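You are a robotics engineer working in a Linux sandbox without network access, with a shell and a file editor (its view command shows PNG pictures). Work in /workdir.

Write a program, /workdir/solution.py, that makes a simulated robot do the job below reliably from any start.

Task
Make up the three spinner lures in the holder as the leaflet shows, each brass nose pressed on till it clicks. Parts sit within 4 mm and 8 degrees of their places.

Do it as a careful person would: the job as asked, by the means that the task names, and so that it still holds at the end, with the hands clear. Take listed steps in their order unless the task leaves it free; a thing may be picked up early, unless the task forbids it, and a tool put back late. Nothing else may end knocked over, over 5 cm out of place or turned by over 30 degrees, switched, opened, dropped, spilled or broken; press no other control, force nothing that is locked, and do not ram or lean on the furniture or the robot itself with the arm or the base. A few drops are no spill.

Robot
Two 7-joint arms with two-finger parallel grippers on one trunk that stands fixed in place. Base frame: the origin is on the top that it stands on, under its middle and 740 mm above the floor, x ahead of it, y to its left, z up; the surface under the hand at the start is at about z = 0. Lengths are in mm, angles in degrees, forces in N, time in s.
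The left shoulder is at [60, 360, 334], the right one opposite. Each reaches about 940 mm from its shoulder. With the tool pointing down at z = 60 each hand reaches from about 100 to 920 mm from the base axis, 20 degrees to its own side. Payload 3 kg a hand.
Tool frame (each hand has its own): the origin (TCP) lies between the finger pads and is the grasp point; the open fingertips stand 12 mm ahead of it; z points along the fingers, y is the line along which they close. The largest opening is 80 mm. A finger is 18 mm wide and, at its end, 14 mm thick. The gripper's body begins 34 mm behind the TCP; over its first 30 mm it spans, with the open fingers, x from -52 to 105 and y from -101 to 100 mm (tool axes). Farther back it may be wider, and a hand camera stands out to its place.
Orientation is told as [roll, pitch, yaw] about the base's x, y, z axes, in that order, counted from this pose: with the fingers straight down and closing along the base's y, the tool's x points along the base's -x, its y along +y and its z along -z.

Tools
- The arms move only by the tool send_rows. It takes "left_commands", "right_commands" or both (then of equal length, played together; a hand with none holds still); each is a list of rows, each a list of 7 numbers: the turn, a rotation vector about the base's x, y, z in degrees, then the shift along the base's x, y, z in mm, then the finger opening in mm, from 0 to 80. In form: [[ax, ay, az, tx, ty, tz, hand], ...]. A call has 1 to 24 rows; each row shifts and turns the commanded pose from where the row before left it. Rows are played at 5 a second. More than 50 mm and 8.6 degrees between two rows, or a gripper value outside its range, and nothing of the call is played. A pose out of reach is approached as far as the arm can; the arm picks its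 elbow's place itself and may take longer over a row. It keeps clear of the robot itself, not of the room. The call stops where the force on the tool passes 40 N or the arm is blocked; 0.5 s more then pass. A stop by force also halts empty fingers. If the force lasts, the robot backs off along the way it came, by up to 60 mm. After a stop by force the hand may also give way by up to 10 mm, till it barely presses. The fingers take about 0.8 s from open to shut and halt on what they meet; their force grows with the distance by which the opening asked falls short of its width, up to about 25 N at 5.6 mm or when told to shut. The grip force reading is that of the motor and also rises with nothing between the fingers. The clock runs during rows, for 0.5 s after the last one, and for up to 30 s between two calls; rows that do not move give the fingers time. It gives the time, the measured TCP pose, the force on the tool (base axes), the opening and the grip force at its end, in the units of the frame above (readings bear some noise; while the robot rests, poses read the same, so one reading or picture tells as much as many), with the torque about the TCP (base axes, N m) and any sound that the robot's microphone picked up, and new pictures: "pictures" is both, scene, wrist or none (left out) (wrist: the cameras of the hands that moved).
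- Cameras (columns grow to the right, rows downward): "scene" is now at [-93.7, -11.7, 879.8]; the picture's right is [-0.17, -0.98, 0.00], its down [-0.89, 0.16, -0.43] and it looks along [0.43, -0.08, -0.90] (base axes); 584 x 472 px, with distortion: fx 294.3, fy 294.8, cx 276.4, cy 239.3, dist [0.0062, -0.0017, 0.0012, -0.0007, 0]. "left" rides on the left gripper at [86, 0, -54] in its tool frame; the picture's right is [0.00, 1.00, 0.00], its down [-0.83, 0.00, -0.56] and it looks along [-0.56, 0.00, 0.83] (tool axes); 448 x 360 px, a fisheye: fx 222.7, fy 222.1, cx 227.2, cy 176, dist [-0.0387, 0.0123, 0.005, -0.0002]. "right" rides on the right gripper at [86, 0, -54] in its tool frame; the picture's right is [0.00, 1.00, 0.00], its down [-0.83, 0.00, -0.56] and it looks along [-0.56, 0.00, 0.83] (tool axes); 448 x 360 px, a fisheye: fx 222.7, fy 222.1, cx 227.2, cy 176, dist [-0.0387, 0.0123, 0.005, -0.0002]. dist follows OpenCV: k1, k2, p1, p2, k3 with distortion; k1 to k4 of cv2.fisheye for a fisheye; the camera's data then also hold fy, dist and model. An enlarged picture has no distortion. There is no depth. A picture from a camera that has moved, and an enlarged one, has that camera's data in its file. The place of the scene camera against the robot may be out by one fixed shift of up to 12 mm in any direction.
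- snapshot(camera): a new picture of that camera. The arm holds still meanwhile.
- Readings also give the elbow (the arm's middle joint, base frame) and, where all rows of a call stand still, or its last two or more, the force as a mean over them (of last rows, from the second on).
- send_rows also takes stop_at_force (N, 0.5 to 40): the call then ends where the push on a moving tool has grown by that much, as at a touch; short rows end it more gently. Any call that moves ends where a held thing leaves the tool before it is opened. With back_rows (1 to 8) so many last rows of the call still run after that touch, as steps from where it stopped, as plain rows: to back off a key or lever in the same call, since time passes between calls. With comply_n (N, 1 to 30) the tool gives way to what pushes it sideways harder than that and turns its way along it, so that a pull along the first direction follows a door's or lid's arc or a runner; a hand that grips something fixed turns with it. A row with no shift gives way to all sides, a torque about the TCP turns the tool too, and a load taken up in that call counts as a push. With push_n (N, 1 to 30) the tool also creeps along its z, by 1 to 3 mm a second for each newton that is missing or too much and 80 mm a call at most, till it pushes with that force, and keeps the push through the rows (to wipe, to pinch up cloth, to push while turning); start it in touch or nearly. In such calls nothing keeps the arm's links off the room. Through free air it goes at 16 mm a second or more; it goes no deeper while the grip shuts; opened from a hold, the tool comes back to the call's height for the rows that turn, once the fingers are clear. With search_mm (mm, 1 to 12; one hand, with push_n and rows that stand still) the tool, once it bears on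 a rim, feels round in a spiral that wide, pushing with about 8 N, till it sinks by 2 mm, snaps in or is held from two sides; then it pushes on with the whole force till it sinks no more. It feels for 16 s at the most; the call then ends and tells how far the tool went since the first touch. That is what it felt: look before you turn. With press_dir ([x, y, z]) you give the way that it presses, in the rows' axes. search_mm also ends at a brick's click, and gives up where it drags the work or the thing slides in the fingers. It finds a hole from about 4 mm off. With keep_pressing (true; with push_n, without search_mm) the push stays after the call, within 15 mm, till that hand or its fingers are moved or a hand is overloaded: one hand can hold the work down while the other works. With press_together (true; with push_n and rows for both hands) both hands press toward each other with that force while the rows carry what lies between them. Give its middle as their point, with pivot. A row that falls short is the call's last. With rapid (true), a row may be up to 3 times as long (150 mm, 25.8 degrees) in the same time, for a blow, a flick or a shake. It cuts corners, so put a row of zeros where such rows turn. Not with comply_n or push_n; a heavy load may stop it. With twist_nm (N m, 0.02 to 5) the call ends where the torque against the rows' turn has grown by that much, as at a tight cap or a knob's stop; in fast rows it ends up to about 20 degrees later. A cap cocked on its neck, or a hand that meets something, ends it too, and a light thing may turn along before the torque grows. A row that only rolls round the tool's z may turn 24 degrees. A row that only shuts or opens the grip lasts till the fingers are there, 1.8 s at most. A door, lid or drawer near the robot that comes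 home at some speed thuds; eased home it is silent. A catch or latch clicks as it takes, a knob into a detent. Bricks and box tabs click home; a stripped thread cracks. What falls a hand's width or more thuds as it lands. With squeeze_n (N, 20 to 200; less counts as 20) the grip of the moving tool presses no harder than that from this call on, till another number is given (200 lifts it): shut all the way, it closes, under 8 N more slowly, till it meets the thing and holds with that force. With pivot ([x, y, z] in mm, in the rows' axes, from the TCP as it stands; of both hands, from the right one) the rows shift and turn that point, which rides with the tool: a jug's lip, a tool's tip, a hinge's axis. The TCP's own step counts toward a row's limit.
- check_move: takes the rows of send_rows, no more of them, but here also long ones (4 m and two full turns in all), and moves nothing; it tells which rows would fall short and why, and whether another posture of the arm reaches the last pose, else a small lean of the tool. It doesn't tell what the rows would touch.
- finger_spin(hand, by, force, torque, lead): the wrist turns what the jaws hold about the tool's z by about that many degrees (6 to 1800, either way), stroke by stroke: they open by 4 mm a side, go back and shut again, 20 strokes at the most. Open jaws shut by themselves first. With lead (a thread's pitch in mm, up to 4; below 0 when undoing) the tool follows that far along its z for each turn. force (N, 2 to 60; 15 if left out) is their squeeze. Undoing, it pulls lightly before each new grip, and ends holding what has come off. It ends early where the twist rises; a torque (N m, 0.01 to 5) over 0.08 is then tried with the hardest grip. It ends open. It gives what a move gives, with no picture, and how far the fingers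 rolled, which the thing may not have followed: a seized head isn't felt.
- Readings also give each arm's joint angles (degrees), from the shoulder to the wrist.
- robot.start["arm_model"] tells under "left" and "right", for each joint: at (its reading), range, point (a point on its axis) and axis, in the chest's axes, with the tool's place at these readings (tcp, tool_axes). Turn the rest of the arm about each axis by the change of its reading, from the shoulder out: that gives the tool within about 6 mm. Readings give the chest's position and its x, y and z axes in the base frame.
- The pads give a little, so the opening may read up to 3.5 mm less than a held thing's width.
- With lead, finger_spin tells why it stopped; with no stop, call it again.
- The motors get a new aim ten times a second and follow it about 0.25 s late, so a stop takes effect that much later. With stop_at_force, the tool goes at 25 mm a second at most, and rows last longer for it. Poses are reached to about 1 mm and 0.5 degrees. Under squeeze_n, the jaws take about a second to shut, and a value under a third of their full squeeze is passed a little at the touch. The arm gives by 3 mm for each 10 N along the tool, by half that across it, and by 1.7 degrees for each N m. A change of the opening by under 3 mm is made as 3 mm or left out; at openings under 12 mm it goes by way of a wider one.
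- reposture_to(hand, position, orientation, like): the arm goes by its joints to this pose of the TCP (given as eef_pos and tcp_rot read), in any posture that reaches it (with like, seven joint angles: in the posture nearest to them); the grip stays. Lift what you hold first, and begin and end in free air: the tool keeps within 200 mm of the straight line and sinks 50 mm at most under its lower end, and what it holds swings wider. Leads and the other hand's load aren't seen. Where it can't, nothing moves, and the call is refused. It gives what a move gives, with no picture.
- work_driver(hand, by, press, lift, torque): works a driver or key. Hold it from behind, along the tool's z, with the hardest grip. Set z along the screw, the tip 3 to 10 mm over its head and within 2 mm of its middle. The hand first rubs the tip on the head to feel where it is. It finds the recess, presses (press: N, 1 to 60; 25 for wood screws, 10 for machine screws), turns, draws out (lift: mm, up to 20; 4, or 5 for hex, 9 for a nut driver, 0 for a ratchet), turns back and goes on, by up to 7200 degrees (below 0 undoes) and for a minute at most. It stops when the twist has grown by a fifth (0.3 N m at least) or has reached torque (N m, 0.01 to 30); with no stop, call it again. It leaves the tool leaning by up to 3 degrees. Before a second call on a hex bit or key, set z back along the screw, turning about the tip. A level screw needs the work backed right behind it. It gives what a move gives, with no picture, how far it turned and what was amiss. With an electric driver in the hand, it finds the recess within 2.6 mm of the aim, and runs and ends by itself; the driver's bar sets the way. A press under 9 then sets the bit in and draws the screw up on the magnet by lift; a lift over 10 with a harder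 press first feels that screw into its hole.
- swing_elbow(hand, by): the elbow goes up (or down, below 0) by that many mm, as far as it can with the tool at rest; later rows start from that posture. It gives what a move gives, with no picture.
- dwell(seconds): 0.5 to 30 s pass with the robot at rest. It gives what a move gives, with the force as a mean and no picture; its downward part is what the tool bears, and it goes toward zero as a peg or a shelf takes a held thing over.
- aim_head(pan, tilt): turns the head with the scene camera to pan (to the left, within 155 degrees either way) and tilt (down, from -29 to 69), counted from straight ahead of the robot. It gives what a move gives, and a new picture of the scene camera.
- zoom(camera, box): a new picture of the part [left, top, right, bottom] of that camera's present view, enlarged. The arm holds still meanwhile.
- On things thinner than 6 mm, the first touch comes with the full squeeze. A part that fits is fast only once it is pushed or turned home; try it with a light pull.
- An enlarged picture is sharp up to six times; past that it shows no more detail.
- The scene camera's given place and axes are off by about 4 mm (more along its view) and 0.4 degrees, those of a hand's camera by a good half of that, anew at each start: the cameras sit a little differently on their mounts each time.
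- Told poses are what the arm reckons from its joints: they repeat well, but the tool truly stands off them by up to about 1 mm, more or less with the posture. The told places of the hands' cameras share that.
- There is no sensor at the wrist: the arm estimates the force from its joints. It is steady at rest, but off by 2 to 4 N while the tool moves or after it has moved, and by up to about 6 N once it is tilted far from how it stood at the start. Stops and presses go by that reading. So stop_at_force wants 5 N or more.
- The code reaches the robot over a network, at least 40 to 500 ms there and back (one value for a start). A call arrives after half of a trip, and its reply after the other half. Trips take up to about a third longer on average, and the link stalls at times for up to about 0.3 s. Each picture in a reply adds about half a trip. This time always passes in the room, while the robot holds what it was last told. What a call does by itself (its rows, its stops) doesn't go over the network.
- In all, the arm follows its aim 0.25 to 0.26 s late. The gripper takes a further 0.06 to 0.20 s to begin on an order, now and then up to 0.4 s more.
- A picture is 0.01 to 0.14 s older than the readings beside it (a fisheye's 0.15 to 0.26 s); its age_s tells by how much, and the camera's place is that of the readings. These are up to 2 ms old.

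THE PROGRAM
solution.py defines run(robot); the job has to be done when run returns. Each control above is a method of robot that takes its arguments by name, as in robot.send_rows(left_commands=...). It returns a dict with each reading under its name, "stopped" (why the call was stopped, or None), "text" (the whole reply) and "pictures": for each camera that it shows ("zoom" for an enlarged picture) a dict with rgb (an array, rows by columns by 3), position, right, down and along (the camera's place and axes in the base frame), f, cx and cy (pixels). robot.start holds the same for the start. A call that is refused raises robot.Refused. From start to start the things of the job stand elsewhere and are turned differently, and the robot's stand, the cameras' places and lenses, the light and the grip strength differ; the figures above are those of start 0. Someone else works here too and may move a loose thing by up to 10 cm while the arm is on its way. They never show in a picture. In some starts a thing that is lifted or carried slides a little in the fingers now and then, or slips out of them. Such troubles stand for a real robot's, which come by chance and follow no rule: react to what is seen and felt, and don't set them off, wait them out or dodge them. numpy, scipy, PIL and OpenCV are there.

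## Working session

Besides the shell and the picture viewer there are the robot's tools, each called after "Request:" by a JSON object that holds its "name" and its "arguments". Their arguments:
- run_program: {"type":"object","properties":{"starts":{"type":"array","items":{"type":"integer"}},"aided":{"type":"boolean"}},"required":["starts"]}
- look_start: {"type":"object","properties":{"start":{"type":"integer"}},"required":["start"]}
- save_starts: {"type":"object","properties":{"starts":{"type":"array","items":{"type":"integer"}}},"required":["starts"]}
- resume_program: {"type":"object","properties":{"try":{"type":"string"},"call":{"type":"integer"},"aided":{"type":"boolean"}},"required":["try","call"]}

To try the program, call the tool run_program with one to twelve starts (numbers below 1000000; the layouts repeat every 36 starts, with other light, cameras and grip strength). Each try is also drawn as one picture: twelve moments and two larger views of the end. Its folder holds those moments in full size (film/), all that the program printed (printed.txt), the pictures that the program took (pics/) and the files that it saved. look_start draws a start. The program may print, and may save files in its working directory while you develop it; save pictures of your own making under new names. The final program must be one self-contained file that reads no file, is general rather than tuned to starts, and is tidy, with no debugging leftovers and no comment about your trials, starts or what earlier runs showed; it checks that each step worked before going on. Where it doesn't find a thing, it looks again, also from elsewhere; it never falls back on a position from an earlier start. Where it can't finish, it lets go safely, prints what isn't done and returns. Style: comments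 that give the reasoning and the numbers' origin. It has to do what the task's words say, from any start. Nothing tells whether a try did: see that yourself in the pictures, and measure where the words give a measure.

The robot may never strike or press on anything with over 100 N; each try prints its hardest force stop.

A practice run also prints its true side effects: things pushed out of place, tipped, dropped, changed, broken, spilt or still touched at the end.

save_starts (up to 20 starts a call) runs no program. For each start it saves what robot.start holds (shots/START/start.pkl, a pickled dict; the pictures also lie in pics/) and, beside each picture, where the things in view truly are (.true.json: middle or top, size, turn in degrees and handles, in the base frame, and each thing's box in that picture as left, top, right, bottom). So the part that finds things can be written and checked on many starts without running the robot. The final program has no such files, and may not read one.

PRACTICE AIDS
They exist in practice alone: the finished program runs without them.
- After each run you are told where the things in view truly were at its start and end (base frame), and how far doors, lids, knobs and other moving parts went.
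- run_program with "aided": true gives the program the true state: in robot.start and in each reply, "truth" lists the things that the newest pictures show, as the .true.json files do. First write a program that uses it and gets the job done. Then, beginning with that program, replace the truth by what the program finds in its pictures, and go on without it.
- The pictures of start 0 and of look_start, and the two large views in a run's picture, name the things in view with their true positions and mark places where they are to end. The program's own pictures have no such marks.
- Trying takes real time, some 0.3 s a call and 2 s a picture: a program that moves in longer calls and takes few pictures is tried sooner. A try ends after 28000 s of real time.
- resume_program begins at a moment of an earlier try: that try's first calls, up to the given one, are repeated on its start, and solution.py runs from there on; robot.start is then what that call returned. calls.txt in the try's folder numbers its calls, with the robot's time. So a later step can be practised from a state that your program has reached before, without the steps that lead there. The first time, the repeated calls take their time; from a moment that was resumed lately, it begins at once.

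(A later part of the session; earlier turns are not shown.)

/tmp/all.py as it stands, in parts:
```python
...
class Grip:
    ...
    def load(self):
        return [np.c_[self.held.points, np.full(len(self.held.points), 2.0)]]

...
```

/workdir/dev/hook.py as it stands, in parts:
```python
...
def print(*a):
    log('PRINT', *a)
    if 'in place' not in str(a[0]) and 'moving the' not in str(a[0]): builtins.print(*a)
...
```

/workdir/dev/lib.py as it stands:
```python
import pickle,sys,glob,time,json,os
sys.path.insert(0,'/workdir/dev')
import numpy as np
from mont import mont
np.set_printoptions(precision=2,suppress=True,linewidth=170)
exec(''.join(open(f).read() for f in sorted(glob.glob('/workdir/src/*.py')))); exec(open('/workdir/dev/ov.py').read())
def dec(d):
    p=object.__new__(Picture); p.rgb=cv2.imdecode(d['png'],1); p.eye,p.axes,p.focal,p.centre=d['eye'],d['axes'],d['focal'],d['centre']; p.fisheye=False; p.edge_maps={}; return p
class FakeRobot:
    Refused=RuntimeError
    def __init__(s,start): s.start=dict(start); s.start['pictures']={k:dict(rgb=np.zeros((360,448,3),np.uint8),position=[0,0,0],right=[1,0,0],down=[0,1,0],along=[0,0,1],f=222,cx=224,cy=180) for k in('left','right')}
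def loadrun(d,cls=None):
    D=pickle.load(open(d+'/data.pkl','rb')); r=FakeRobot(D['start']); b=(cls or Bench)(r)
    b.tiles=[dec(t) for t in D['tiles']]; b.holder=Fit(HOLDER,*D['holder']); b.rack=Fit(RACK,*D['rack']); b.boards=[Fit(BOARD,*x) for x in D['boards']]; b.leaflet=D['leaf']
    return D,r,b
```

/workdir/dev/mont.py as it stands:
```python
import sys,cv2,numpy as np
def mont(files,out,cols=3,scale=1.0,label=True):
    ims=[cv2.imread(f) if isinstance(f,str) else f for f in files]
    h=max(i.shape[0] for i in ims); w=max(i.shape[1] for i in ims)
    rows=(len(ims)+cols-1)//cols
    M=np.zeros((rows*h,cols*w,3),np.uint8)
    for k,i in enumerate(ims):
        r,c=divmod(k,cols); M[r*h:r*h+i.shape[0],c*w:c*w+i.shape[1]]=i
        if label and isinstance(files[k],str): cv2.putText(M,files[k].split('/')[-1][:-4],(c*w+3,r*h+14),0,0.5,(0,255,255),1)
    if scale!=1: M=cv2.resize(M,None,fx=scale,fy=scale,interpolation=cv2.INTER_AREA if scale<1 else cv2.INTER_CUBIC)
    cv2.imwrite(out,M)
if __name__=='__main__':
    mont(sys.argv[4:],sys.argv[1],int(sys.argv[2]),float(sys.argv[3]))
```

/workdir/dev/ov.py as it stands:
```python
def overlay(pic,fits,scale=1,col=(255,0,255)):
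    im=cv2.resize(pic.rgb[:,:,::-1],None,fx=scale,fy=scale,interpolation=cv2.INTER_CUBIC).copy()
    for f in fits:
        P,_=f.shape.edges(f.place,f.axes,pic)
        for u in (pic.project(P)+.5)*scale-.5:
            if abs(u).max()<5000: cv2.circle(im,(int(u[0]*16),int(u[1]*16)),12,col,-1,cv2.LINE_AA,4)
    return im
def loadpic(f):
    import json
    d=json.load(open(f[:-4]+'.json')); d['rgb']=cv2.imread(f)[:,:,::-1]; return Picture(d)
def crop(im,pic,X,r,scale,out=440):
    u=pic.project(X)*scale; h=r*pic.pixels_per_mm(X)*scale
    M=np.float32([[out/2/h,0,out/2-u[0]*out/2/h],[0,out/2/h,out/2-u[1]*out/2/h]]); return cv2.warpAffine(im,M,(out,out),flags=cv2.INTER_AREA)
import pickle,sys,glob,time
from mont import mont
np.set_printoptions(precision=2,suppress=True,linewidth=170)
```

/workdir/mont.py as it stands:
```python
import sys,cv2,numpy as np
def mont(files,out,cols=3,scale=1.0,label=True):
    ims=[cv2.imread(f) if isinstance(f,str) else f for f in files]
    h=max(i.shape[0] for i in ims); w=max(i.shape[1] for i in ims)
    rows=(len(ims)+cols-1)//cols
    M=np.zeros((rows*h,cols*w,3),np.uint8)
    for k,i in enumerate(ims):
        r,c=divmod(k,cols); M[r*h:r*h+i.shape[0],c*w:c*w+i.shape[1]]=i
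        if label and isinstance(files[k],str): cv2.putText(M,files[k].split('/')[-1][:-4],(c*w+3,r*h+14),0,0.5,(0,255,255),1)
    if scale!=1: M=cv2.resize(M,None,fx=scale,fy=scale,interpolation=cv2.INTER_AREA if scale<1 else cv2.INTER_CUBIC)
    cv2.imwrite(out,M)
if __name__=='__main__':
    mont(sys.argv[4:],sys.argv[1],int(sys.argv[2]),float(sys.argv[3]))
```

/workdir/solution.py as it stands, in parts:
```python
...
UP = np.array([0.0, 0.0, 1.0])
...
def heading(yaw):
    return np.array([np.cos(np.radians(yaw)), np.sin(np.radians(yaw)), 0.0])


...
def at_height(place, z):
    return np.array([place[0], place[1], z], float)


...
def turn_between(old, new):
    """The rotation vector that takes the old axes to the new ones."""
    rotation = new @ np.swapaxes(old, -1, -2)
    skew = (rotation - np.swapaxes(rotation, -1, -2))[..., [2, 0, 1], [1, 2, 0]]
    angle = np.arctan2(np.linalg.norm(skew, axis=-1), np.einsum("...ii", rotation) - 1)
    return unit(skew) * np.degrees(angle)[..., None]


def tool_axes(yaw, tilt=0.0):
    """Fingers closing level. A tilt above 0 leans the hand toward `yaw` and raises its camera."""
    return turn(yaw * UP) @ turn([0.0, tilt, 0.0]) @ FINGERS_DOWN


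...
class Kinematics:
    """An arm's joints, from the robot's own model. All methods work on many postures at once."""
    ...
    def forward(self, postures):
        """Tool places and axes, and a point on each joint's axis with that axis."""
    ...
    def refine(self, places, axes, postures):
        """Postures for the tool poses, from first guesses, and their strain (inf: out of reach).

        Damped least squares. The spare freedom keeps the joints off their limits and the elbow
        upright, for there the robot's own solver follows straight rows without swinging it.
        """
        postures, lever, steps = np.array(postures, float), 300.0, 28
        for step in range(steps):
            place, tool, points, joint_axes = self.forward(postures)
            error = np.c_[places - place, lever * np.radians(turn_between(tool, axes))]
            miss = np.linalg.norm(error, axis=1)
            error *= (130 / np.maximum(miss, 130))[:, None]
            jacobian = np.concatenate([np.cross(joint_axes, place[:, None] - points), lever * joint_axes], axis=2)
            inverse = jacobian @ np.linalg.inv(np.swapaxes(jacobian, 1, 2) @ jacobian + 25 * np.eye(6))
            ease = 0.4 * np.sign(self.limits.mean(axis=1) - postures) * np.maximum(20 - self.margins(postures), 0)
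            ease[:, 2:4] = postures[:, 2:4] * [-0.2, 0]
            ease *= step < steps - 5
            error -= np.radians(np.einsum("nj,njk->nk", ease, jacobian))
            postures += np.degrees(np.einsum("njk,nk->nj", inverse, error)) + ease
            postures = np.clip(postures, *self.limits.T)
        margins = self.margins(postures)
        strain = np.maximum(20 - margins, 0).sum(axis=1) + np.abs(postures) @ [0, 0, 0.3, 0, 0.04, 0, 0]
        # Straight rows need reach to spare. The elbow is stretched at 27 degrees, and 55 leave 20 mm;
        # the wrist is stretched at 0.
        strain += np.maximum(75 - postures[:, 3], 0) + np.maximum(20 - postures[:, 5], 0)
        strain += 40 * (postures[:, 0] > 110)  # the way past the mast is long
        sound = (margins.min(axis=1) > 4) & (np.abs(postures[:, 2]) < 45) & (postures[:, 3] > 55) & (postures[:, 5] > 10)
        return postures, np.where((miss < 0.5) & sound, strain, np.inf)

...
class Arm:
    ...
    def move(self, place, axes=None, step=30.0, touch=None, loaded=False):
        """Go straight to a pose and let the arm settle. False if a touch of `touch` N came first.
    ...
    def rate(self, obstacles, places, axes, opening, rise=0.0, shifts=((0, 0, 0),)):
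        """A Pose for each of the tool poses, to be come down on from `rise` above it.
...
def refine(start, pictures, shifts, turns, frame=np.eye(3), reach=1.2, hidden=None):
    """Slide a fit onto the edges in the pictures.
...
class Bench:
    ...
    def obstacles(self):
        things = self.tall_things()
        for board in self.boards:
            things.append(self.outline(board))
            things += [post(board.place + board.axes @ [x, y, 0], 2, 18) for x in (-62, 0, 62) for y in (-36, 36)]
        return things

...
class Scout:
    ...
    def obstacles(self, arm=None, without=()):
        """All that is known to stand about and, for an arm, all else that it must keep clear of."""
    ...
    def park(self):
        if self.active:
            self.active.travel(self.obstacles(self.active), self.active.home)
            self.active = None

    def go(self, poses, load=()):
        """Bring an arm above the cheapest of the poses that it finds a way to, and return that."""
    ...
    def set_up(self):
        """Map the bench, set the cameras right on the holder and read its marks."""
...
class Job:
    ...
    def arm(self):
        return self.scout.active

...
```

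```bash
cd /workdir; cat dev/t373.py dev/hook.py; cat dev/sim.py
```

```text
import sys; sys.argv=['x']
exec(open('/workdir/dev/sim.py').read().split("if __name__=='__main__'")[0])
P=builtins.print
R=Sim(DIRS[13],0); job=R.job=Job(R); sc=job.scout; sc.set_up(); sc.unsure=[]
b=job.bench; P(b.holder.place,[(x.place,yaw_of(x.axes[:,0])) for x in b.boards])
for l in sc.lures:
    for sh in SEAT:
        if sh is not NOSE or l.hole[0]<300: l.parts[sh]=Fit(sh,at_height(l.hole,SEAT[sh]),b.holder.axes)
S=pickle.load(open('/workdir/runs/042_start373/save.pkl','rb'))
e=[e for e in S if e['n']==995][0]; part=tinted(Fit(NOSE,e['fit'][1],e['fit'][2]),'brass'); P(part.axes)
sc.parts=[part]
bd=min(b.boards,key=lambda x:level_distance(x.place,part.middle))
arm=sc.arms[0]; obs=sc.obstacles(arm,[part]); P(part.middle,len(obs))
def why(opening,place,axes):
    H=hand_balls(place[None],axes[None],opening); c=sorted((clearance([t],*H)[0],i) for i,t in enumerate(obs))[:2]
    return [('%.1f'%a,np.round(obs[i][:2]).tolist(),obs[i].top) for a,i in c],arm.joints.solve([place],[axes])[1],sc.arms[1].joints.solve([place],[axes])[1]
for arm in sc.arms:
 obs=sc.obstacles(arm,[part])
 for var in ((2,-3.5,0),(2,-7,0),(2,7,0)):
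  for g in grips(part,True,None,*var):
    o,p,a,_,c=g.taking(part)
    if abs(g.width-26.85)<.3 and np.isfinite(c) and clearance(obs,*hand_balls(p[None],a[None],o))[0]>1.5:
        q,s=arm.joints.solve([p],[a]); q2,s2=arm.joints.refine((p+40*UP)[None],a[None],q); L=arm.joints.link_balls(q)
        P(arm.side,var,'yaw %.0f'%(yaw_of(a[:,1])-90),g.tilt,q.round(),s,s2,[('%.1f'%x,np.round(obs[i][:2]).tolist(),obs[i].top) for x,i in sorted((clearance([t],*L)[0],i) for i,t in enumerate(obs))[:1]],clearance(obs,*hand_balls(p[None],a[None],11)))


# ======================= development hooks (not part of the final program) =======================
import pickle, time, builtins, traceback
np.set_printoptions(precision=2, suppress=True, linewidth=200)
CAP = 1700; LOG = open('log.txt', 'w'); STATE = dict(n=0, t=0, truth={}, img=0); SAVE = []
def log(*a): LOG.write('[%d %.0fs] ' % (STATE['n'], STATE['t']) + ' '.join(map(str, a)) + '\n'); LOG.flush()
def print(*a):
    log('PRINT', *a)
    if 'in place' not in str(a[0]) and 'moving the' not in str(a[0]): builtins.print(*a)
def enc(p): return dict(png=cv2.imencode('.png', p.rgb)[1], eye=p.eye, axes=p.axes, focal=p.focal, centre=p.centre)
class Spy:
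    def __init__(s, robot): s.r = robot; s.start = robot.start; s.Refused = robot.Refused
    def __getattr__(s, k):
        def f(**kw):
            if STATE['n'] > CAP: raise SystemExit('call cap')
            r = getattr(s.r, k)(**kw); STATE['n'] += 1; STATE['t'] = r.get('t', STATE['t'])
            if r.get('truth') is not None and r.get('pictures'): STATE['truth'] = r['truth']
            if r.get('stopped'): log('   stopped:', r['stopped'][:90], [(sd, r[sd + '_eef_pos'], r[sd + '_contact_force']) for sd in ('left', 'right') if sd + '_commands' in kw or kw.get('hand') == sd])
            if r.get('heard'): log('   heard:', r['heard'])
            return r
        return f
def near_truth(fit):
    T = [t for t in STATE['truth'] or [] if fit.shape.name.split()[-1] in t['name'] and 'board' not in t['name']]
    c = fit.place + fit.axes[:, 2] * fit.shape.points[:, 2].max() / 2
    if not T: return None
    t = min(T, key=lambda t: np.linalg.norm(t['centre'] - c)); return t['name'], c - t['centre'], t['tilt']
def desc(fit):
    if fit is None: return 'None'
    return '%s %s share %.2f at %s tilt %.1f yaw %.0f | %s' % (fit.colour if fit.mismatch else '', fit.shape.name, fit.share, fit.place, fit.tilt, yaw_of(fit.axes[:, 0]), near_truth(fit))
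def pdesc(p): return '%s cost %.0f room %.1f yaw %.0f tilt %.0f at %s q %s' % (p.arm.side, p.cost, p.room, yaw_of(p.axes[:, 1]) - 90, np.degrees(np.arctan2(p.axes[2, 0], -p.axes[2, 2])), p.place, np.round(p.posture))
import collections; RECENT = collections.deque(maxlen=2)
def keep(kind, fit, count, **more):
    SAVE.append(dict(kind=kind, n=STATE['n'], pics=[enc(p) for p in list(RECENT)[-count:]], truth=STATE['truth'],
                     fit=fit and (fit.shape.name, fit.place, fit.axes, fit.share), **more))
def wrap(owner, name, before=None, after=None):
    old = getattr(owner, name) if owner else globals()[name]
    def f(*a, **k):
        t = time.process_time()
        if before: before(*a, **k)
        r = old(*a, **k)
        if after: after(r, time.process_time() - t, *a, **k)
        return r
    setattr(owner, name, f) if owner else globals().__setitem__(name, f)
wrap(Arm, 'look', after=lambda r, t, *a, **k: RECENT.append(r))
wrap(Scout, 'calibrate', after=lambda r, t, s, arm: log('calibrated', arm.side, len(r), arm.camera_error, s.bench.holder.place, '%.0fs' % t))
wrap(Scout, 'correct_head', after=lambda r, t, s: log('head', s.bench.camera_error, len(s.sightings), 'rack', s.bench.rack.place, 'boards', [b.place for b in s.bench.boards]))
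wrap(Scout, 'read_marks', after=lambda r, t, s, p: log('lures', [(l.mark, l.hole) for l in s.lures]))
wrap(Scout, 'search_hiding_places', before=lambda s: log('HIDING', [x.name for x in s.missing()])); wrap(Scout, 'survey', before=lambda s: log('SURVEY')); wrap(Scout, 'sweep', before=lambda s, p: log('SWEEP', len(p)))
wrap(Scout, 'inspect', after=lambda r, t, s, place, *a, **k: (log(' inspect', s.active.side, 'nw', np.round([place @ s.bench.inward, place @ s.bench.along]), desc(r), '%.0fs' % t), keep('inspect', r, 2, place=place)))
wrap(Job, 'choose', after=lambda r, t, *a: log(' choose', r[1], r[0] and (getattr(r[0], 'opening', 'SHOVE'), pdesc(r[0].pose)), '%.0fs' % t))
wrap(Job, 'pick', before=lambda s, part, g: log(' pick', part.shape.name, g.opening, pdesc(g.pose)), after=lambda r, t, s, *a: log('  gap', s.arm.gap, 'held', s.grip.held.place))
_held = {}
wrap(Job, 'look_in_hand', before=lambda s: _held.update(h=s.grip.held),
     after=lambda ok, t, s: (r := s.grip.held.carried(s.arm.place, s.arm.axes), log('  in hand', desc(r), 'moved', s.grip.held.middle - _held['h'].middle, 'gap', s.arm.gap, 'fitted' if s.grip.held is not _held['h'] else 'NOFIT'),
                            keep('hand', r, 1, held=(_held['h'].place, _held['h'].axes), tool=(s.arm.place, s.arm.axes), gap=s.arm.gap)))
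wrap(Job, 'find_entry', after=lambda r, t, s, lure: (log('  entry', None if r is None else r - lure.hole, s.arm.side, np.round(s.arm.posture), 'tilt %.0f' % np.degrees(np.arctan2(s.arm.axes[2, 0], -s.arm.axes[2, 2]))), keep('entry', None, 2, entry=r, hole=lure.hole, stack=len(lure.parts))))
wrap(None, 'find_standing', after=lambda r, t, g, *a, **k: (log('   upright', desc(r)), keep('upright', r, 2, guess=(g[0].shape.name, g[0].place, g[0].axes))) if len(a) > 3 else log('   up share', r and round(r.share, 2)))
wrap(Job, 'let_go', before=lambda s, z, **k: log('  let go at', s.arm.place, 'F', s.arm.force, 'gap', s.arm.gap, 'tilt %.0f' % np.degrees(np.arctan2(s.arm.axes[2, 0], -s.arm.axes[2, 2])), 'part', s.grip.held.carried(s.arm.place, s.arm.axes).place, 'tilt %.0f' % s.grip.held.carried(s.arm.place, s.arm.axes).tilt))
wrap(Job, 'press', after=lambda r, t, s, lure: log('  pressed', lure.clicked, s.arm.place))
wrap(Job, 'shove', before=lambda s, part, d: log(' shove', desc(part), 'by', d.shift, 'stroke', d.stroke.round(1).tolist(), 'paddle' if s.grip else 'DRAG' * d.from_above, pdesc(d.pose)), after=lambda r, t, s, *a: log('  shoved to', s.scout.parts[-1].middle))
wrap(Job, 'way_to_shift', after=lambda r, t, s, part, arms, later=False: log(' shift?', part.shape.name, part.middle, 'later' * later, '%.0f' % r[0], type(r[1]).__name__, '%.0fs' % t))
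_move = Arm.move
def _m(s, place, axes=None, step=30.0, touch=None, loaded=False):
    r = _move(s, place, axes, step, touch, loaded)
    if loaded: log('    loaded aim', s.aim, 'at', s.place, 'F', s.force, 'gap', s.gap)
    return r
Arm.move = _m
_run = run
def run(robot):
    try: _run(Spy(robot))
    except SystemExit: log('CAP'); builtins.print('CAP')
    except Exception: log(traceback.format_exc()); raise
    finally: pickle.dump(SAVE, open('save.pkl', 'wb')); log('cpu %.0f' % time.process_time(), 'MB', __import__('resource').getrusage(0).ru_maxrss // 1000)

_travel = Arm.travel
def _t(s, obstacles, goal, load=()):
    try: _travel(s, obstacles, goal, load)
    except Setback as e: log('   travel:', e, np.round(s.posture), np.round(goal)); raise
Arm.travel = _t
_attempt = Job.attempt
def _a(s, *a):
    r = _attempt(s, *a)
    if r is not None and not isinstance(r, Setback): log('EXCEPTION', ''.join(traceback.format_exception(r)))
    return r
Job.attempt = _a
# kinematic stand-in for the robot: checks the planning on the shown layouts and on random ones
exec(open('/workdir/dev/lib.py').read())
import copy, builtins, traceback
W={**pickle.load(open('/workdir/dev/world0.pkl','rb')),**pickle.load(open('/workdir/dev/world1.pkl','rb'))}
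DIRS=sorted(W,key=lambda s:s[-3:]); SH={s.name:s for s in SEAT}
try: LITE=pickle.load(open('/workdir/dev/lite.pkl','rb'))
except FileNotFoundError:
    LITE={}
    for d in DIRS:
        D=pickle.load(open('/workdir/'+d+'/data.pkl','rb')); LITE[d]=dict(start={k:v for k,v in D['start'].items() if k!='pictures'},leaf=D['leaf'])
    pickle.dump(LITE,open('/workdir/dev/lite.pkl','wb'))
VERB=int(os.environ.get('V',0))
def say(*a):
    if VERB: builtins.print('[%d]'%R.calls,*a,flush=True)
def print(*a):
    say('PRINT',*a)
    if 'in place' not in str(a[0]) and 'is done' not in str(a[0]): R.notes.append(str(a[0]))
def tinted(f,c): return replace(f,mismatch={k:0. if k==c else 30. for k in PALETTE[f.shape]},share=.9,length=50)
class Sim(FakeRobot):
    def __init__(s,d,seed):
        super().__init__(LITE[d]['start']); s.d=d; s.calls=s.pics=s.picks=0; s.notes=[]; s.held=None; s.rng=np.random.default_rng(seed); s.seed=seed
        s.k={a:Kinematics(s.start,a) for a in('left','right')}; s.q={a:np.array(s.start[a+'_joint angles'],float) for a in s.k}; s.gap={a:80. for a in s.k}; s.on=[]; s.heard=None; s.worst=0
    def populate(s,job):
        b=job.bench; w=W[s.d]; b.leaflet=LITE[s.d]['leaf']
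        b.holder,b.rack,*b.boards=[Fit(sh,*x) for sh,x in zip((HOLDER,RACK,BOARD,BOARD),w['big'])]; s.job=job
        parts=[Fit(SH[n],p,a) for n,p,a,m,_ in w['parts'] if s.seed==0 or n=='body']; s.parts=parts
        if os.environ.get('AT'):
            parts[:]=[p for p in parts if p.shape is not SMALL_BEAD]; parts.append(Fit(SMALL_BEAD,np.array([*eval(os.environ['AT']),0.]),np.eye(3)))
        if os.environ.get('MAST'):
            rng=s.rng; sh=[BIG_BEAD,SMALL_BEAD,PROPELLER,NOSE][rng.integers(4)]; parts[:]=[p for p in parts if p.shape is not sh]; b_=b
            while True:
                f=Fit(sh,rng.uniform(55,125)*heading(yaw_of(b.along)+rng.uniform(-70,70)),turn(rng.uniform(0,360)*UP)@turn([0,90*(sh is NOSE),0])); f=replace(f,place=f.place-f.points[:,2].min()*UP)
                if min(beside(t,f.points).min() for t in b.obstacles() if not t.bottom)>1: parts.append(f); s.notes.append('MAST %s %s'%(sh.name,np.round(f.middle[:2]))); break
        for sh in SEAT:
            while sum(p.shape is sh for p in parts)<3: parts.append(s.scatter(sh))
            for p,c in zip([p for p in parts if p.shape is sh],s.rng.permutation(PALETTE[sh])): p.__dict__.update(tinted(p,c).__dict__)
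    def scatter(s,sh,near=None,spread=100):
        b=s.job.bench
        while True:
            X=b.spot(s.rng.uniform(-65,310),s.rng.uniform(20,790)) if near is None else at_height(near+s.rng.uniform(-spread,spread,3),0)
            lying=sh in (NOSE,BODY) or s.rng.random()<(.04 if near is None else .5)
            f=Fit(sh,X,turn(s.rng.uniform(0,360)*UP)@turn([0,90*lying,0] if sh is not PROPELLER else [90*lying,0,0])); f=replace(f,place=f.place-f.points[:,2].min()*UP)
            things=b.obstacles()+[t for p in s.parts+s.on for t in footprints(p)]
            for bd in b.boards:
                if beside(b.outline(bd),f.points).max()<-2: f=replace(f,place=f.place+12*UP); things.remove(b.outline(bd))
            if min(beside(t,f.points).min()-(30 if t.top>120 else 0) for t in things)>(4 if near is None else 1) and level_distance(X,b.spot(-212,297))>155: return f
    def reply(s):
        s.calls+=1; out={'stopped':None,'heard':s.heard}; s.heard=None
        for a,k in s.k.items():
            p,A,_,_=k.forward(s.q[a][None]); out.update({a+'_eef_pos':p[0],a+'_tcp_rot':Rotation.from_matrix(A[0]@FINGERS_DOWN).as_euler('xyz',degrees=True),a+'_joint angles':s.q[a],a+'_contact_force':np.zeros(3),a+'_finger_gap':s.gap[a]})
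        if s.calls>2500: raise SystemExit
        return out
    def check(s,a,qs,what):
        if s.job.bench.holder is None or not s.job.scout.lures: return
        p,A,_,_=s.k[a].forward(qs); things=s.job.bench.obstacles()+[t for f in s.parts+s.on if what=='travel' or level_distance(f.middle,p[-1])>45 and level_distance(f.middle,p[0])>45 for t in footprints(f)]
        c=clearance(things,*hand_balls(p,A,s.gap[a])).min()
        if c<-1.5: s.notes.append('HIT %s %.0f at call %d'%(what,c,s.calls)); say(s.notes[-1])
    def reposture_to(s,hand,position,orientation,like):
        s.check(hand,np.linspace(s.q[hand],like,5),'travel'); s.q[hand]=np.array(like); s.slip(hand); return s.reply()
    def slip(s,a):
        if s.held and s.rng.random()<SLIP:
            p=s.k[a].forward(s.q[a][None])[0][0]
            if 1: f=s.scatter(s.held.shape,p,60); s.parts.append(tinted(f,s.held.colour)); s.held=None; s.gap[a]=0; s.notes.append('slip')
    def send_rows(s,stop_at_force=None,**kw):
        (key,rows),=kw.items(); a=key[:-9]; rows=np.array(rows); k=s.k[a]; (p,),(A,),_,_=k.forward(s.q[a][None]); q0=s.q[a]
        if np.abs(rows[:,:6]).max()>0:
            for r in rows: p=p+r[3:6]; A=turn(r[:3])@A
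            q,_=k.refine(p[None],A[None],q0[None]); s.q[a]=q[0]; s.check(a,np.linspace(q0,q[0],4),'rows')
            if s.held and s.held.shape is NOSE and abs(s.held.carried(p,A).place[2]-82)<1.5: s.heard='snap'
        o=rows[-1,6]
        if o==0 and s.gap[a]>0 and not s.held:
            f=min(s.parts,key=lambda f:level_distance(f.middle,p),default=None); s.gap[a]=0
            if f and s.want and f.shape is s.want.held.shape and np.linalg.norm(f.seen_from(p,A).middle-s.want.held.middle)<4: s.parts.remove(f); s.held=replace(s.want.held,mismatch=f.mismatch); s.gap[a]=s.want.width-.4; s.picks+=1
        elif o>0:
            s.gap[a]=o
            if s.held:
                f=s.held.carried(p,A); s.held=None; l=[l for l in s.job.scout.lures if level_distance(l.hole,f.place)<3]
                if l: s.on.append(replace(f,place=at_height(l[0].hole,SEAT[f.shape])))
                else:
                    s.parts.append(landed(f,s.job.bench.ground(f.middle)))
        return s.reply()
def look(s,place,reach): R.calls+=1; R.pics+=1; return None
Arm.look=look
def set_up(s):
    R.populate(R.job); b=s.bench
    for a in s.arms: R.q[a.side]=a.home.copy(); R.gap[a.side]=30.; a.read(R.reply()); a.aim,a.aim_axes,a.opening=a.place,a.axes,30.; a.mount=np.array([86,0,-54.]),np.eye(3)
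    s.unsure=[block(b.rack.place,yaw_of(b.rack.axes[:,0]),104,0,96,20)]
    s.lures=[Lure(k,b.holder.place+b.holder.axes@[(k-1)*60,0,24]) for k in range(3)]; R.calls+=60
Scout.set_up=set_up; Scout.correct_head=lambda s:None; Bench.photograph=lambda s:None; Bench.map=lambda s:None; Bench.uncorrected=lambda s,p:p
Bench.blobs=lambda s,p,st:[(.5,at_height(f.middle,8)) for f in R.parts if not(f.shape is BODY and f.tilt<20)]
def recognise(pictures,place,shapes,obstacles,reach=14):
    c=[f for f in R.parts if f.shape in shapes and level_distance(f.middle,place)<reach]; return replace(min(c,key=lambda f:level_distance(f.middle,place))) if c else None
def find_standing(guesses,pictures,hidden,reach,heights=(0,),sway=1):
    c=[f for f in R.parts+R.on if f.shape is guesses[0].shape and level_distance(f.place,guesses[0].place)<reach]; return replace(c[0]) if c else None
def find_hole(place,pictures): return Fit(HOLE,place,np.eye(3))
Job.look_in_hand=lambda s:(look(0,0,0),True)[1]
def pdesc(p): return '%s cost %.0f room %.1f yaw %.0f tilt %.0f nw %s q %s' % (p.arm.side, p.cost, p.room, yaw_of(p.axes[:, 1]) - 90, np.degrees(np.arctan2(p.axes[2, 0], -p.axes[2, 2])), nw(p.place), np.round(p.posture))
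def nw(p): return np.round([p@R.job.bench.inward,p@R.job.bench.along]).astype(int)
_pick=Job.pick
def pick(s,part,grip):
    R.want=grip; say('pick',part.shape.name,'tilt %.0f'%part.tilt,nw(part.middle),'open %.0f'%grip.opening,pdesc(grip.pose))
    if grip.pose.cost>60: R.notes.append('dear %s %s %.0f r%.1f'%(part.shape.name,nw(part.middle),grip.pose.cost,grip.pose.room))
    _pick(s,part,grip)
Job.pick=pick
_shove=Job.shove
def shove(s,part,d):
    R.want=None; say('shove',part.shape.name,nw(part.middle),'by',nw(d.shift),'stroke',d.stroke.round().tolist(),s.grip and s.grip.tilt,pdesc(d.pose)); R.notes.append('%s %s %s %.0f r%.1f'%('paddle' if s.grip else 'drag' if d.from_above else 'shove',part.shape.name,nw(part.middle),d.pose.cost,d.pose.room))
    _shove(s,part,d)
    f=min(R.parts,key=lambda f:level_distance(f.middle,part.middle)); f.place=f.place+d.shift; f.place[2]+=s.bench.ground(f.middle)-f.points[:,2].min()
Job.shove=shove
_go=Scout.go
def go(s,poses,load=()):
    p=_go(s,poses,load)
    if load: say('  to',pdesc(p))
    return p
Scout.go=go
SLIP=float(os.environ.get('SLIP',0))
def one(i,seed):
    global R
    R=Sim(DIRS[i],seed); t=time.process_time(); job=R.job=Job(R)
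    if os.environ.get('PREP'): job.advance=lambda *a:sys.exit()
    try: job.do(); job.attempt(job.scout.park)
    except SystemExit: R.notes.append('CAP')
    except Exception: traceback.print_exc()
    from collections import Counter
    builtins.print(i,seed,'OK ' if len(R.on)==15 else 'FAIL','calls',R.calls,'pics',R.pics,'picks',R.picks,'cpu %.0f'%(time.process_time()-t),'MB %.0f'%(__import__('resource').getrusage(0).ru_maxrss/1e3),'|','; '.join('%s%s'%(k,' x%d'%v if v>1 else '') for k,v in Counter(R.notes).items()),flush=True)
    return job
if __name__=='__main__':
    for a in sys.argv[1:]:
        i,seed=a.split(':')
        for i in (range(*map(int,i.split('-'))) if '-' in i else [int(i)]): one(i,int(seed))
```

```bash
cd /workdir; cat src/i_scout.py
```

```text
# ---------------------------------------------------------------------------------------------
# Keeping track of where everything is
# ---------------------------------------------------------------------------------------------

@dataclass(eq=False)
class Lure:
    mark: int                                  # index into MARKS
    hole: np.ndarray                           # the middle of its rim
    parts: dict = field(default_factory=dict)  # what sits on it so far, by shape
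    clicked: bool = False
    doubtful: bool = False                     # whether a part may have got onto it unseen
    trouble: str = ""                          # why the work on it was given up

    def has(self, shape):
        return shape in self.parts and (self.clicked or shape is not NOSE)


class Scout:
    """Knows the bench and the parts on it, and takes the arms there. One arm is out at a time."""

    def __init__(self, robot):
        self.bench = Bench(robot)
        near, far = ("right", "left")[::self.bench.side]
        # Parked like this, the arms are out of each other's way and of the head camera's view.
        self.arms = [Arm(robot, far, [32, -42, 0, 135, 0, 87, 0], self.bench.spot(130, 290, 250)),
                     Arm(robot, near, [-60, -10, 0, 125, 0, 65, 0], self.bench.spot(130, 560, 250))]
        self.active = None
        self.parts, self.lures = [], []
        self.unsure = []     # obstacles for bodies that may stand about unmeasured
        self.blanks = []     # places where a close look found nothing
        self.clues = []      # places near which a part has gone missing
        self.sightings = []  # (place by a hand camera, place by the uncorrected head camera)

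    def placed(self):
        return [fit for lure in self.lures for fit in lure.parts.values()]

    def obstacles(self, arm=None, without=()):
        """All that is known to stand about and, for an arm, all else that it must keep clear of."""
        things = self.bench.obstacles()
        things += [thing for fit in self.parts + self.placed() if fit not in without for thing in footprints(fit)]
        if arm:
            other, = set(self.arms) - {arm}
            things += [*self.unsure, post(other.base, 100, 750), post(other.home_place, 120, 900)]
        return things

    def park(self):
        if self.active:
            self.active.travel(self.obstacles(self.active), self.active.home)
            self.active = None

    def go(self, poses, load=()):
        """Bring an arm above the cheapest of the poses that it finds a way to, and return that."""
        poses = [pose for pose in poses if np.isfinite(pose.cost)]
        for _ in range(min(len(poses), 6)):
            pose = min(poses, key=lambda pose: pose.price)
            if pose.arm is not self.active:
                self.park()
                self.active = pose.arm
            try:
                pose.arm.travel(self.obstacles(pose.arm), pose.posture, load)
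                return pose
            except Slipped:
                raise
            except Setback:
                pose.shun()
                poses.remove(pose)
                if "force" in (pose.arm.stopped or ""):
                    # Something that is not on the map stands here, and the next way may meet it too.
                    pose.arm.move(pose.arm.place + 60 * UP, step=10)
                    raise
        raise Setback("no arm finds a way there")

    def viewpoints(self, arm, place, yaws, tilts, distances, spread, subject=None):
        """Poses that aim the hand camera at the place, dearer the more of it is hidden from them."""
        grid = np.array(list(itertools.product(yaws, tilts, distances)), float)
        axes = np.array([tool_axes(yaw, tilt) for yaw, tilt, _ in grid])
        poses = arm.rate(self.obstacles(arm), place - axes[:, :, 2] * grid[:, 2:], axes, arm.gap,
                         shifts=[(0, y, 8) for y in np.linspace(-spread - 6, spread + 6, 5)])
        hidden, ring = covered_by(self.obstacles(without=[subject]), place), place + circle(9, 3, sides=6)[:6]
        for pose, (_, tilt, distance) in zip(poses, grid):
            if np.isfinite(pose.cost):
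                eyes = [pose.place + pose.axes @ (arm.mount[0] + [0, side * spread, 0]) for side in (-1, 1)]
                pose.cost += 0.4 * distance + 0.2 * abs(tilt) + sum(60 * hidden(ring, eye).mean() for eye in eyes)
                pose.cost += 0.04 * np.abs(pose.posture - arm.posture).sum() + pose.surcharge(arm.fruitless)
        return poses

    def glance(self, place, reach, subject=None, like=None):
        """Two close pictures of a place, and the pose they were taken from.

        An arm's error changes with its posture, so what is to be gripped in the pose `like` is
        best measured from one much like it.
        """
        yaws = np.arange(0, 360, 30) + (yaw_of(like.axes[:, 1]) if like else 0)
        distances = (125, 175) if reach > 60 else (55, 85, 125, 175)  # from nearer, the fingers hide part of a wide field
        poses = [pose for arm in self.arms
                 for pose in self.viewpoints(arm, place, yaws, (-30, -15, 0, 15, 30, 45), distances, 28, subject)]
        for pose in poses if like else ():
            pose.cost += 0.25 * np.abs(pose.posture - like.posture).sum() if pose.arm is like.arm else 120
        pose = self.go(poses)
        try:
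            return pose.arm.look_twice(place, reach, 28), pose
        except Setback:
            pose.shun()
            raise

    def set_up(self):
        """Map the bench, set the cameras right on the holder and read its marks."""
        bench = self.bench
        if not bench.tiles:
            for arm in self.arms:
                arm.move(at_height(arm.place, max(arm.place[2], 400)), step=45)
                arm.set_fingers(30)
                arm.travel(bench.obstacles(), arm.home)
        self.park()
        bench.photograph()
        bench.map()
        self.unsure = [block(bench.rack.place, yaw_of(bench.rack.axes[:, 0]), 2 * RACK_PITCH, 0, WIRE_TIP, 20)]
        apparent = bench.uncorrected(at_height(bench.holder.place, HOLDER_TOP))
        pictures = [picture for arm in self.arms[::-1] for picture in self.calibrate(arm)]
        self.sightings = [(at_height(bench.holder.place, HOLDER_TOP), apparent)]
        self.correct_head()
        self.read_marks(pictures)

    def calibrate(self, arm):
        """Find a hand camera's error, and the holder's place, from views of the holes from all round."""
        holder, pictures, sightings = self.bench.holder, [], []
        middle, arm.camera_error = at_height(holder.place, HOLDER_TOP), np.zeros(6)
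        for yaw in yaw_of(self.bench.inward) + np.arange(0, 360, 60):
            try:
                self.go(self.viewpoints(arm, middle, yaw + np.array([-15, 0, 15]), (-25, -12, 0, 15, 30), (60, 90), 0))
            except Setback:
                continue
            pictures.append(arm.look(middle, 85))
            guesses = [Fit(HOLES, holder.place, turn(change * UP) @ holder.axes) for change in (-1.5, 0, 1.5)]
            row = scan(guesses, pictures[-1:], lattice(24, 1), blur=1.2)[0]
            for k in (-1, 0, 1):
                hole = find_hole(row.place + row.axes @ [k * HOLE_PITCH, 0, HOLDER_TOP], pictures[-1:])
                if hole:
                    sightings.append((len(pictures) - 1, pictures[-1], k, hole.place))
        if len(sightings) < 7:
            raise Setback(f"the {arm.side} camera does not see the holder's holes")

        def holes(pose):
            return {k: at_height(pose, HOLDER_TOP) + k * HOLE_PITCH * heading(pose[2]) for k in (-1, 0, 1)}

        # The mounts are out by some 2.5 mm and 0.25 degrees, the arm by 0.35 mm from view to view.
        arm.camera_error, pose = camera_error(sightings, np.repeat([2.5, 0.25], 3), 0.35, holes,
                                              [*holder.place[:2], yaw_of(holder.axes[:, 0])], len(pictures))
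        self.bench.holder = Fit(HOLDER, at_height(pose, 0), turn(pose[2] * UP))
        return [picture.corrected(arm.camera_error) for picture in pictures]

    def correct_head(self):
        """Set the head camera right by what the hand cameras have measured, and map the bench anew."""
        places = [place for place, _ in self.sightings]
        sightings = [(index, self.bench.tiles[0], index, apparent) for index, (_, apparent) in enumerate(self.sightings)]
        self.bench.camera_error, _ = camera_error(sightings, np.repeat([8, 0.4], 3), 1.2, lambda _: places, views=len(places))
        self.bench.map()

    def read_marks(self, pictures):
        """Each hole has a coloured mark below it, on the holder's front."""
        holder, mismatch = self.bench.holder, np.zeros((3, 3))
        holes = [holder.place + holder.axes @ [k * HOLE_PITCH, 0, HOLDER_TOP] for k in (-1, 0, 1)]
        front = -np.sign(holder.axes[:, 1] @ self.bench.inward) * holder.axes[:, 1]
        patch = 24 * front + np.array([[holder.axes @ [x, 0, z] for x in (-6, 0, 6)] for z in (-14, -12, -10)])
        for picture, (column, hole) in itertools.product(pictures, enumerate(holes)):
            colours, inside = picture.sample(hole + patch)
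            if inside.all() and unit(picture.eye - hole - patch[1, 1]) @ front > 0.2:
                rgb, surroundings = (np.median(pixels, axis=(0, 1)) for pixels in (colours, picture.rgb))
                mismatch[:, column] += [tint_mismatch(rgb, surroundings, colour) for colour in MARKS]
        if not mismatch.all():
            raise Setback("the holder's marks are not to be seen")
        self.lures = [Lure(mark, holes[column]) for mark, column in zip(*linear_sum_assignment(mismatch))]

    def inspect(self, place, shapes, subject=None, like=None, reach=14):
        """Look closely at a place, and list what is found within `reach` in place of `subject`.

        With no shapes given, the place is the foot of a standing body.
        """
        obstacles = self.obstacles(without=[subject])
        if shapes:
            # Only its wire tells which way round a body lies.
            pictures, pose = self.glance(place, reach + (60 if BODY in shapes else 22), subject, like)
            fit = recognise(pictures, place, shapes, obstacles, reach)
        else:
            pictures, pose = self.glance(place + 45 * UP, 55, subject, like)
            hidden = covered_by([self.bench.outline(self.bench.rack)], place)
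            # The rack's holes are wide enough for a body to lean by 15 degrees.
            leans = [np.zeros(3)] + [lean * heading(yaw) for lean in (9, 14) for yaw in range(0, 360, 15)]
            guesses = [Fit(BODY, place, turn(lean)) for lean in leans] + [subject] * bool(subject)
            fit = find_standing(guesses, pictures, hidden, reach, sway=2)
            fit = fit and settled(fit)
        if fit is None:
            pose.arm.fruitless.append(pose.posture)  # so that a second look comes from elsewhere
        self.parts = [part for part in self.parts if part is not subject
                      and not (fit and level_distance(part.middle, fit.middle) < 8)] + [fit] * bool(fit)
        self.count_bodies()
        return fit

    def remeasure(self, part, like=None):
        standing = part.shape is BODY and part.tilt < 20
        fit = self.inspect(*((part.place, []) if standing else (part.middle, [part.shape])), part, like)
        if fit is None:
            if standing:
                self.unsure.append(post(part.place, 30, WIRE_TIP))
            self.clues.append(part.middle)
            raise Setback(f"the {part.shape.name} is no longer where it was")
        return fit

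    def lose(self, shape, place):
        """Note that a part has got away at the place. A body may land upright, even on the holder."""
        self.clues.append(place)
        if shape is BODY:
            self.unsure.append(post(place, 100, HOLDER_TOP + 95))

    def lacking(self, shape):
        """The lures that still wait for such a part."""
        return [lure for lure in self.lures if shape not in lure.parts]

    def missing(self):
        return [shape for shape in SEAT if sum(part.shape is shape for part in self.parts) < len(self.lacking(shape))]

    def count_bodies(self):
        if BODY not in self.missing():
            self.unsure = []

    def take_stock(self):
        """Measure the bodies in the rack, then whatever stands out in the head camera's pictures."""
        rack = self.bench.rack
        slots = [rack.place + rack.axes @ [k * RACK_PITCH, 0, RACK_FLOOR] for k in (-1, 0, 1)]
        slots = [slot for slot in slots if all(level_distance(slot, part.place) > 12 for part in self.parts)]
        self.unsure += [post(slot, 25, WIRE_TIP) for slot in slots if BODY in self.missing()]
        for slot in slots:
            if BODY in self.missing():
                self.inspect(slot, [])
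        self.follow(self.bench.pictures)

    def follow_colours(self, pictures):
        """A body outside the rack is too large and too streaky for a blob, but its colour gives it away."""
        known = [part.colour for part in self.parts if part.shape is BODY]
        colours = [MARKS[lure.mark] for lure in self.lacking(BODY) if MARKS[lure.mark] not in known]
        others = [part for part in self.parts if part.shape is not BODY]
        for place in self.bench.patches(pictures, colours)[:3] if BODY in self.missing() else ():
            if BODY in self.missing() and all(level_distance(place, part.middle) > 12 for part in others):
                with suppress(Setback):
                    self.inspect(place, [BODY], reach=26)

    def follow(self, pictures, from_head=True):
        """Inspect the blobs in the pictures that no known part explains, until nothing is missing."""
        self.follow_colours(pictures)
        standing = [thing for fit in self.parts + self.placed() if fit.points[:, 2].max() > 45 for thing in footprints(fit)]
        leads = [(strength - 0.2 * sum(level_distance(place, blank) < 10 for blank in self.blanks), place)
                 for strength, place in self.bench.blobs(pictures, standing)]
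        # Blobs over 0.3 are parts, and are taken in one pass along the bench; weaker ones may be.
        for strength, place in sorted(leads, key=lambda lead: (-min(lead[0], 0.3), lead[1] @ self.bench.along)):
            if strength < 0 or self.missing() in ([], [BODY]):
                break
            if any(beside(thing, place) < 6 for part in self.parts for thing in footprints(part)):
                continue
            try:
                fit = self.inspect(place, [shape for shape in SEAT if shape is not BODY])
            except Setback:
                fit = None
            if fit is None:
                self.blanks.append(place)
            elif from_head:
                self.sightings.append((fit.middle, self.bench.uncorrected(place)))

    def survey(self):
        self.park()
        self.bench.photograph()
        self.bench.map()
        self.take_stock()

    def sweep(self, places):
        """Search round the places with the hand cameras, which see what is hidden from the head."""
        for place in places:
            if not self.missing():
                break
            with suppress(Setback):
                pose = self.go([pose for arm in self.arms for pose in
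                                self.viewpoints(arm, at_height(place, 8), range(0, 360, 45), (-25, 0, 20, 40), (200,), 0)])
                self.follow([pose.arm.look(at_height(place, 8), 135)], from_head=False)

    def search_near(self):
        clues, self.clues = self.clues, []
        self.sweep(clues[::-1])

    def search_hiding_places(self):
        """Look round the mast and behind the holder and the rack, then on top of these two."""
        stands, side = (self.bench.holder, self.bench.rack), self.bench.side
        self.sweep([(58, 0), (0, -65 * side), (-50, 75 * side)])
        self.sweep([stand.place + y * stand.axes[:, 1] for stand in stands for y in (-33, 33)])
        for stand, x in itertools.product(stands, (-60, -20, 20, 60)):
            if self.missing():
                with suppress(Setback):
                    self.inspect(stand.place + stand.axes @ [x, 0, 26], self.missing(), reach=28)

    def search_everywhere(self):
        self.sweep([self.bench.spot(inward, along) for along in (400, 200, 600, 0, 800) for inward in (100, -100, 300)])

    def search(self, wanting):
        """Look further and further afield for as long as wanting() holds."""
        for stage in (self.search_near, self.survey, self.search_hiding_places, self.search_everywhere):
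            if wanting():
                stage()

    def retrieve(self):
        """Find what has just gone missing, before a hand meets it unawares."""
        if self.clues:
            self.search(self.missing)

    def choices(self, shape, lure):
        """The known parts of that shape that have the lure's colour, the one seen last first."""
        wanted = [PALETTE[shape][other.mark] for other in self.lacking(shape)]
        parts = [part for part in self.parts[::-1] if part.shape is shape]
        mismatch = np.reshape([part.mismatch[colour] for part in parts for colour in wanted], (len(parts), len(wanted)))
        colours = [part.colour for part in parts]
        if len(parts) >= len(wanted):
            # In a full set, the best sharing out is safer than one part's own best match.
            for row, column in zip(*linear_sum_assignment(mismatch)):
                colours[row] = wanted[column] if mismatch[row, column] < 20 else colours[row]
        return [part for part, colour in zip(parts, colours) if colour == PALETTE[shape][lure.mark]]

    def find(self, shape, lure):
        """The part of that shape for the lure. It is searched for if need be."""
        def wanting():
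            return not self.choices(shape, lure)

        for part in [part for part in self.parts if part.shape is shape and shape not in self.missing()]:
            if wanting():
                self.remeasure(part)  # its colour may have been misread
        self.search(lambda: self.unsure or wanting())
        self.unsure = []
        if wanting():
            raise Hopeless(f"the {PALETTE[shape][lure.mark]} {shape.name} is nowhere to be seen")
        return self.choices(shape, lure)[0]
```

```bash
cd /workdir; cp -r src dev/src_042; timeout 300 python dev/t373.py
```

```text
[ 275.1  -149.15    0.  ] [(array([ 477.55, -280.38,    0.  ]), np.float64(-44.96137536186207)), (array([125.75,  60.02,   0.  ]), np.float64(-51.87877887429619))]
[[ 0.04 -0.45  0.89]
 [-0.08  0.89  0.46]
 [-1.   -0.09 -0.  ]]
[214.53  -0.86   6.33] 60
left (2, -3.5, 0) yaw -243 24 [[  39.   26.   19.  142. -153.   11.  -35.]] [29.97] [inf] [('15.0', [742.0, 742.0], 2000.0)] [4.12]
left (2, -7, 0) yaw -243 24 [[  38.   26.   20.  141. -152.   11.  -37.]] [29.02] [inf] [('15.0', [742.0, 742.0], 2000.0)] [7.56]
left (2, 7, 0) yaw -63 -12 [[ 55.  27.  20. 155.  43. -16. -33.]] [inf] [inf] [('15.0', [742.0, 742.0], 2000.0)] [6.4]
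left (2, 7, 0) yaw -63 0 [[ 78.  23.  -6. 152.  23.   6. -14.]] [inf] [11.55] [('15.0', [742.0, 742.0], 2000.0)] [5.59]
```

```bash
cd /workdir; cat dev/lib.py; ls dev; python - <<'E'
import pickle,numpy as np
L=pickle.load(open('/workdir/dev/lite.pkl','rb'));d=list(L)[0]
m=L[d]['start']['arm_model']['left']
for k,v in m.items(): print(k,np.round(v,2).tolist())
E
```

```text
import pickle,sys,glob,time,json,os
sys.path.insert(0,'/workdir/dev')
import numpy as np
from mont import mont
np.set_printoptions(precision=2,suppress=True,linewidth=170)
exec(''.join(open(f).read() for f in sorted(glob.glob('/workdir/src/*.py')))); exec(open('/workdir/dev/ov.py').read())
def dec(d):
    p=object.__new__(Picture); p.rgb=cv2.imdecode(d['png'],1); p.eye,p.axes,p.focal,p.centre=d['eye'],d['axes'],d['focal'],d['centre']; p.fisheye=False; p.edge_maps={}; return p
class FakeRobot:
    Refused=RuntimeError
    def __init__(s,start): s.start=dict(start); s.start['pictures']={k:dict(rgb=np.zeros((360,448,3),np.uint8),position=[0,0,0],right=[1,0,0],down=[0,1,0],along=[0,0,1],f=222,cx=224,cy=180) for k in('left','right')}
def loadrun(d,cls=None):
    D=pickle.load(open(d+'/data.pkl','rb')); r=FakeRobot(D['start']); b=(cls or Bench)(r)
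    b.tiles=[dec(t) for t in D['tiles']]; b.holder=Fit(HOLDER,*D['holder']); b.rack=Fit(RACK,*D['rack']); b.boards=[Fit(BOARD,*x) for x in D['boards']]; b.leaflet=D['leaf']
    return D,r,b
bay.py
both.sh
cal.pkl
cam.py
col.pkl
col.py
col2.py
col3.py
d1.py
d2.py
data.py
draw.py
ed.py
ent.py
f1.py
hook.py
lg.sh
lib.py
lite.pkl
mastmap.py
mis.pkl
mont.py
near.py
off.py
ov.py
pad.py
pat.py
reach.py
s1.py
s2.py
sim.py
src_021
src_022
src_024
src_026
src_031
src_034
src_036
src_039
src_040
src_042
st.py
sv.py
t1.py
t10.py
t11.py
t12.py
t2.py
t20.py
t21.py
t3.py
t337.py
t373.py
t4.py
t5.py
t6.py
t7.py
t8.py
t9.py
t_body.py
t_body2.py
t_gate.py
t_gate2.py
t_gate3.py
t_lay.py
t_mast.py
t_mis.py
t_patch.py
t_patch2.py
t_wall.py
world0.pkl
world1.pkl
x_bay.py
x_drag.py
x_drop.py
x_drop2.py
x_mast.py
at [35.04, 7.91, 5.19, 108.6, -0.79, 63.55, 40.53]
range [[-164.0, 164.0], [-99.0, 99.0], [-164.0, 164.0], [6.0, 174.0], [-164.0, 164.0], [-33.0, 179.0], [-209.0, 119.0]]
point [[60.0, 360.0, 0.0], [60.0, 360.0, 0.0], [95.6, 335.0, 313.0], [158.0, 282.2, 301.7], [447.9, 35.8, 204.4], [447.9, 35.8, 204.4], [514.8, -21.3, 97.3]]
axis [[0.0, 0.0, -1.0], [0.57, 0.82, 0.0], [-0.11, 0.08, -0.99], [0.64, 0.76, -0.01], [-0.68, 0.58, 0.45], [0.65, 0.76, -0.0], [0.0, -0.0, 1.0]]Traceback (most recent call last):
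  File "<stdin>", line 4, in <module>
    return _wrapfunc(a, 'round', decimals=decimals, out=out)
    return _wrapit(obj, method, *args, **kwds)
    result = getattr(arr, method)(*args, **kwds)
numpy._core._exceptions._UFuncOutputCastingError: Cannot cast ufunc 'multiply' output from dtype('float64') to dtype('bool') with casting rule 'same_kind'
```

```bash
cd /workdir; cat > dev/x_wrist.py <<'E'

_refine = Kinematics.refine
def run(robot):
    np.set_printoptions(precision=1, suppress=True, linewidth=200)
    job = Job(robot); sc = job.scout; sc.set_up(); arm = sc.arms[0]; b = sc.bench
    rng = np.random.default_rng(1); done = 0
    cand = []
    for _ in range(600):
        place = at_height(arm.base + rng.uniform(260, 430) * heading(rng.uniform(-90, 0)), 45)
        cand.append((place, tool_axes(rng.uniform(0, 360), rng.choice([-24, -12, 0, 0, 12, 24]))))
    poses = arm.rate(sc.obstacles(arm), [c[0] for c in cand], [c[1] for c in cand], 30, 40, shifts=[(0, y, 8) for y in (-30, 0, 30)])
    poses = [p for p in poses if np.isfinite(p.cost)]
    for p in poses:
        low, _ = arm.joints.refine(p.place[None], p.axes[None], p.posture[None])
        if min(low[0, 5], p.posture[5]) > 10: continue
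        done += 1
        if done > 30: break
        try:
            sc.go([p]); line = 'plan %s got %s' % (np.round(p.posture), np.round(arm.posture - p.posture))
            for name, to in (('down', p.place), ('side', p.place + 25 * p.axes[:, 1]), ('side', p.place - 25 * p.axes[:, 1]), ('up', p.place + 40 * UP)):
                q = arm.posture
                arm.move(to, p.axes, step=5, touch=8) or (line := line + ' STOP')
                line += ' | %s err %.1f %.1f dq %.0f F%.0f' % (name, np.linalg.norm(arm.place - to), np.linalg.norm(turn_between(arm.axes, p.axes)), np.abs(arm.posture - q).max(), np.linalg.norm(arm.force))
            print(line, 'low', np.round(low[0]), 'sv %.0f' % least_sv(arm.joints, low)[0])
        except Setback as e: print('FAIL', e, np.round(p.posture), np.round(arm.posture))
    sc.park()
def least_sv(k, postures):
    place, tool, points, joint_axes = k.forward(postures)
    J = np.concatenate([np.cross(joint_axes, place[:, None] - points), 300 * joint_axes], axis=2)
    return np.linalg.svd(J, compute_uv=False)[:, -1]
E
cat src/*.py dev/x_wrist.py | sed 's/ & (postures\[:, 5\] > 10)//' > solution.py; grep -n "sound = " solution.py
```

```text
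303:        sound = (margins.min(axis=1) > 4) & (np.abs(postures[:, 2]) < 45) & (postures[:, 3] > 55)
```

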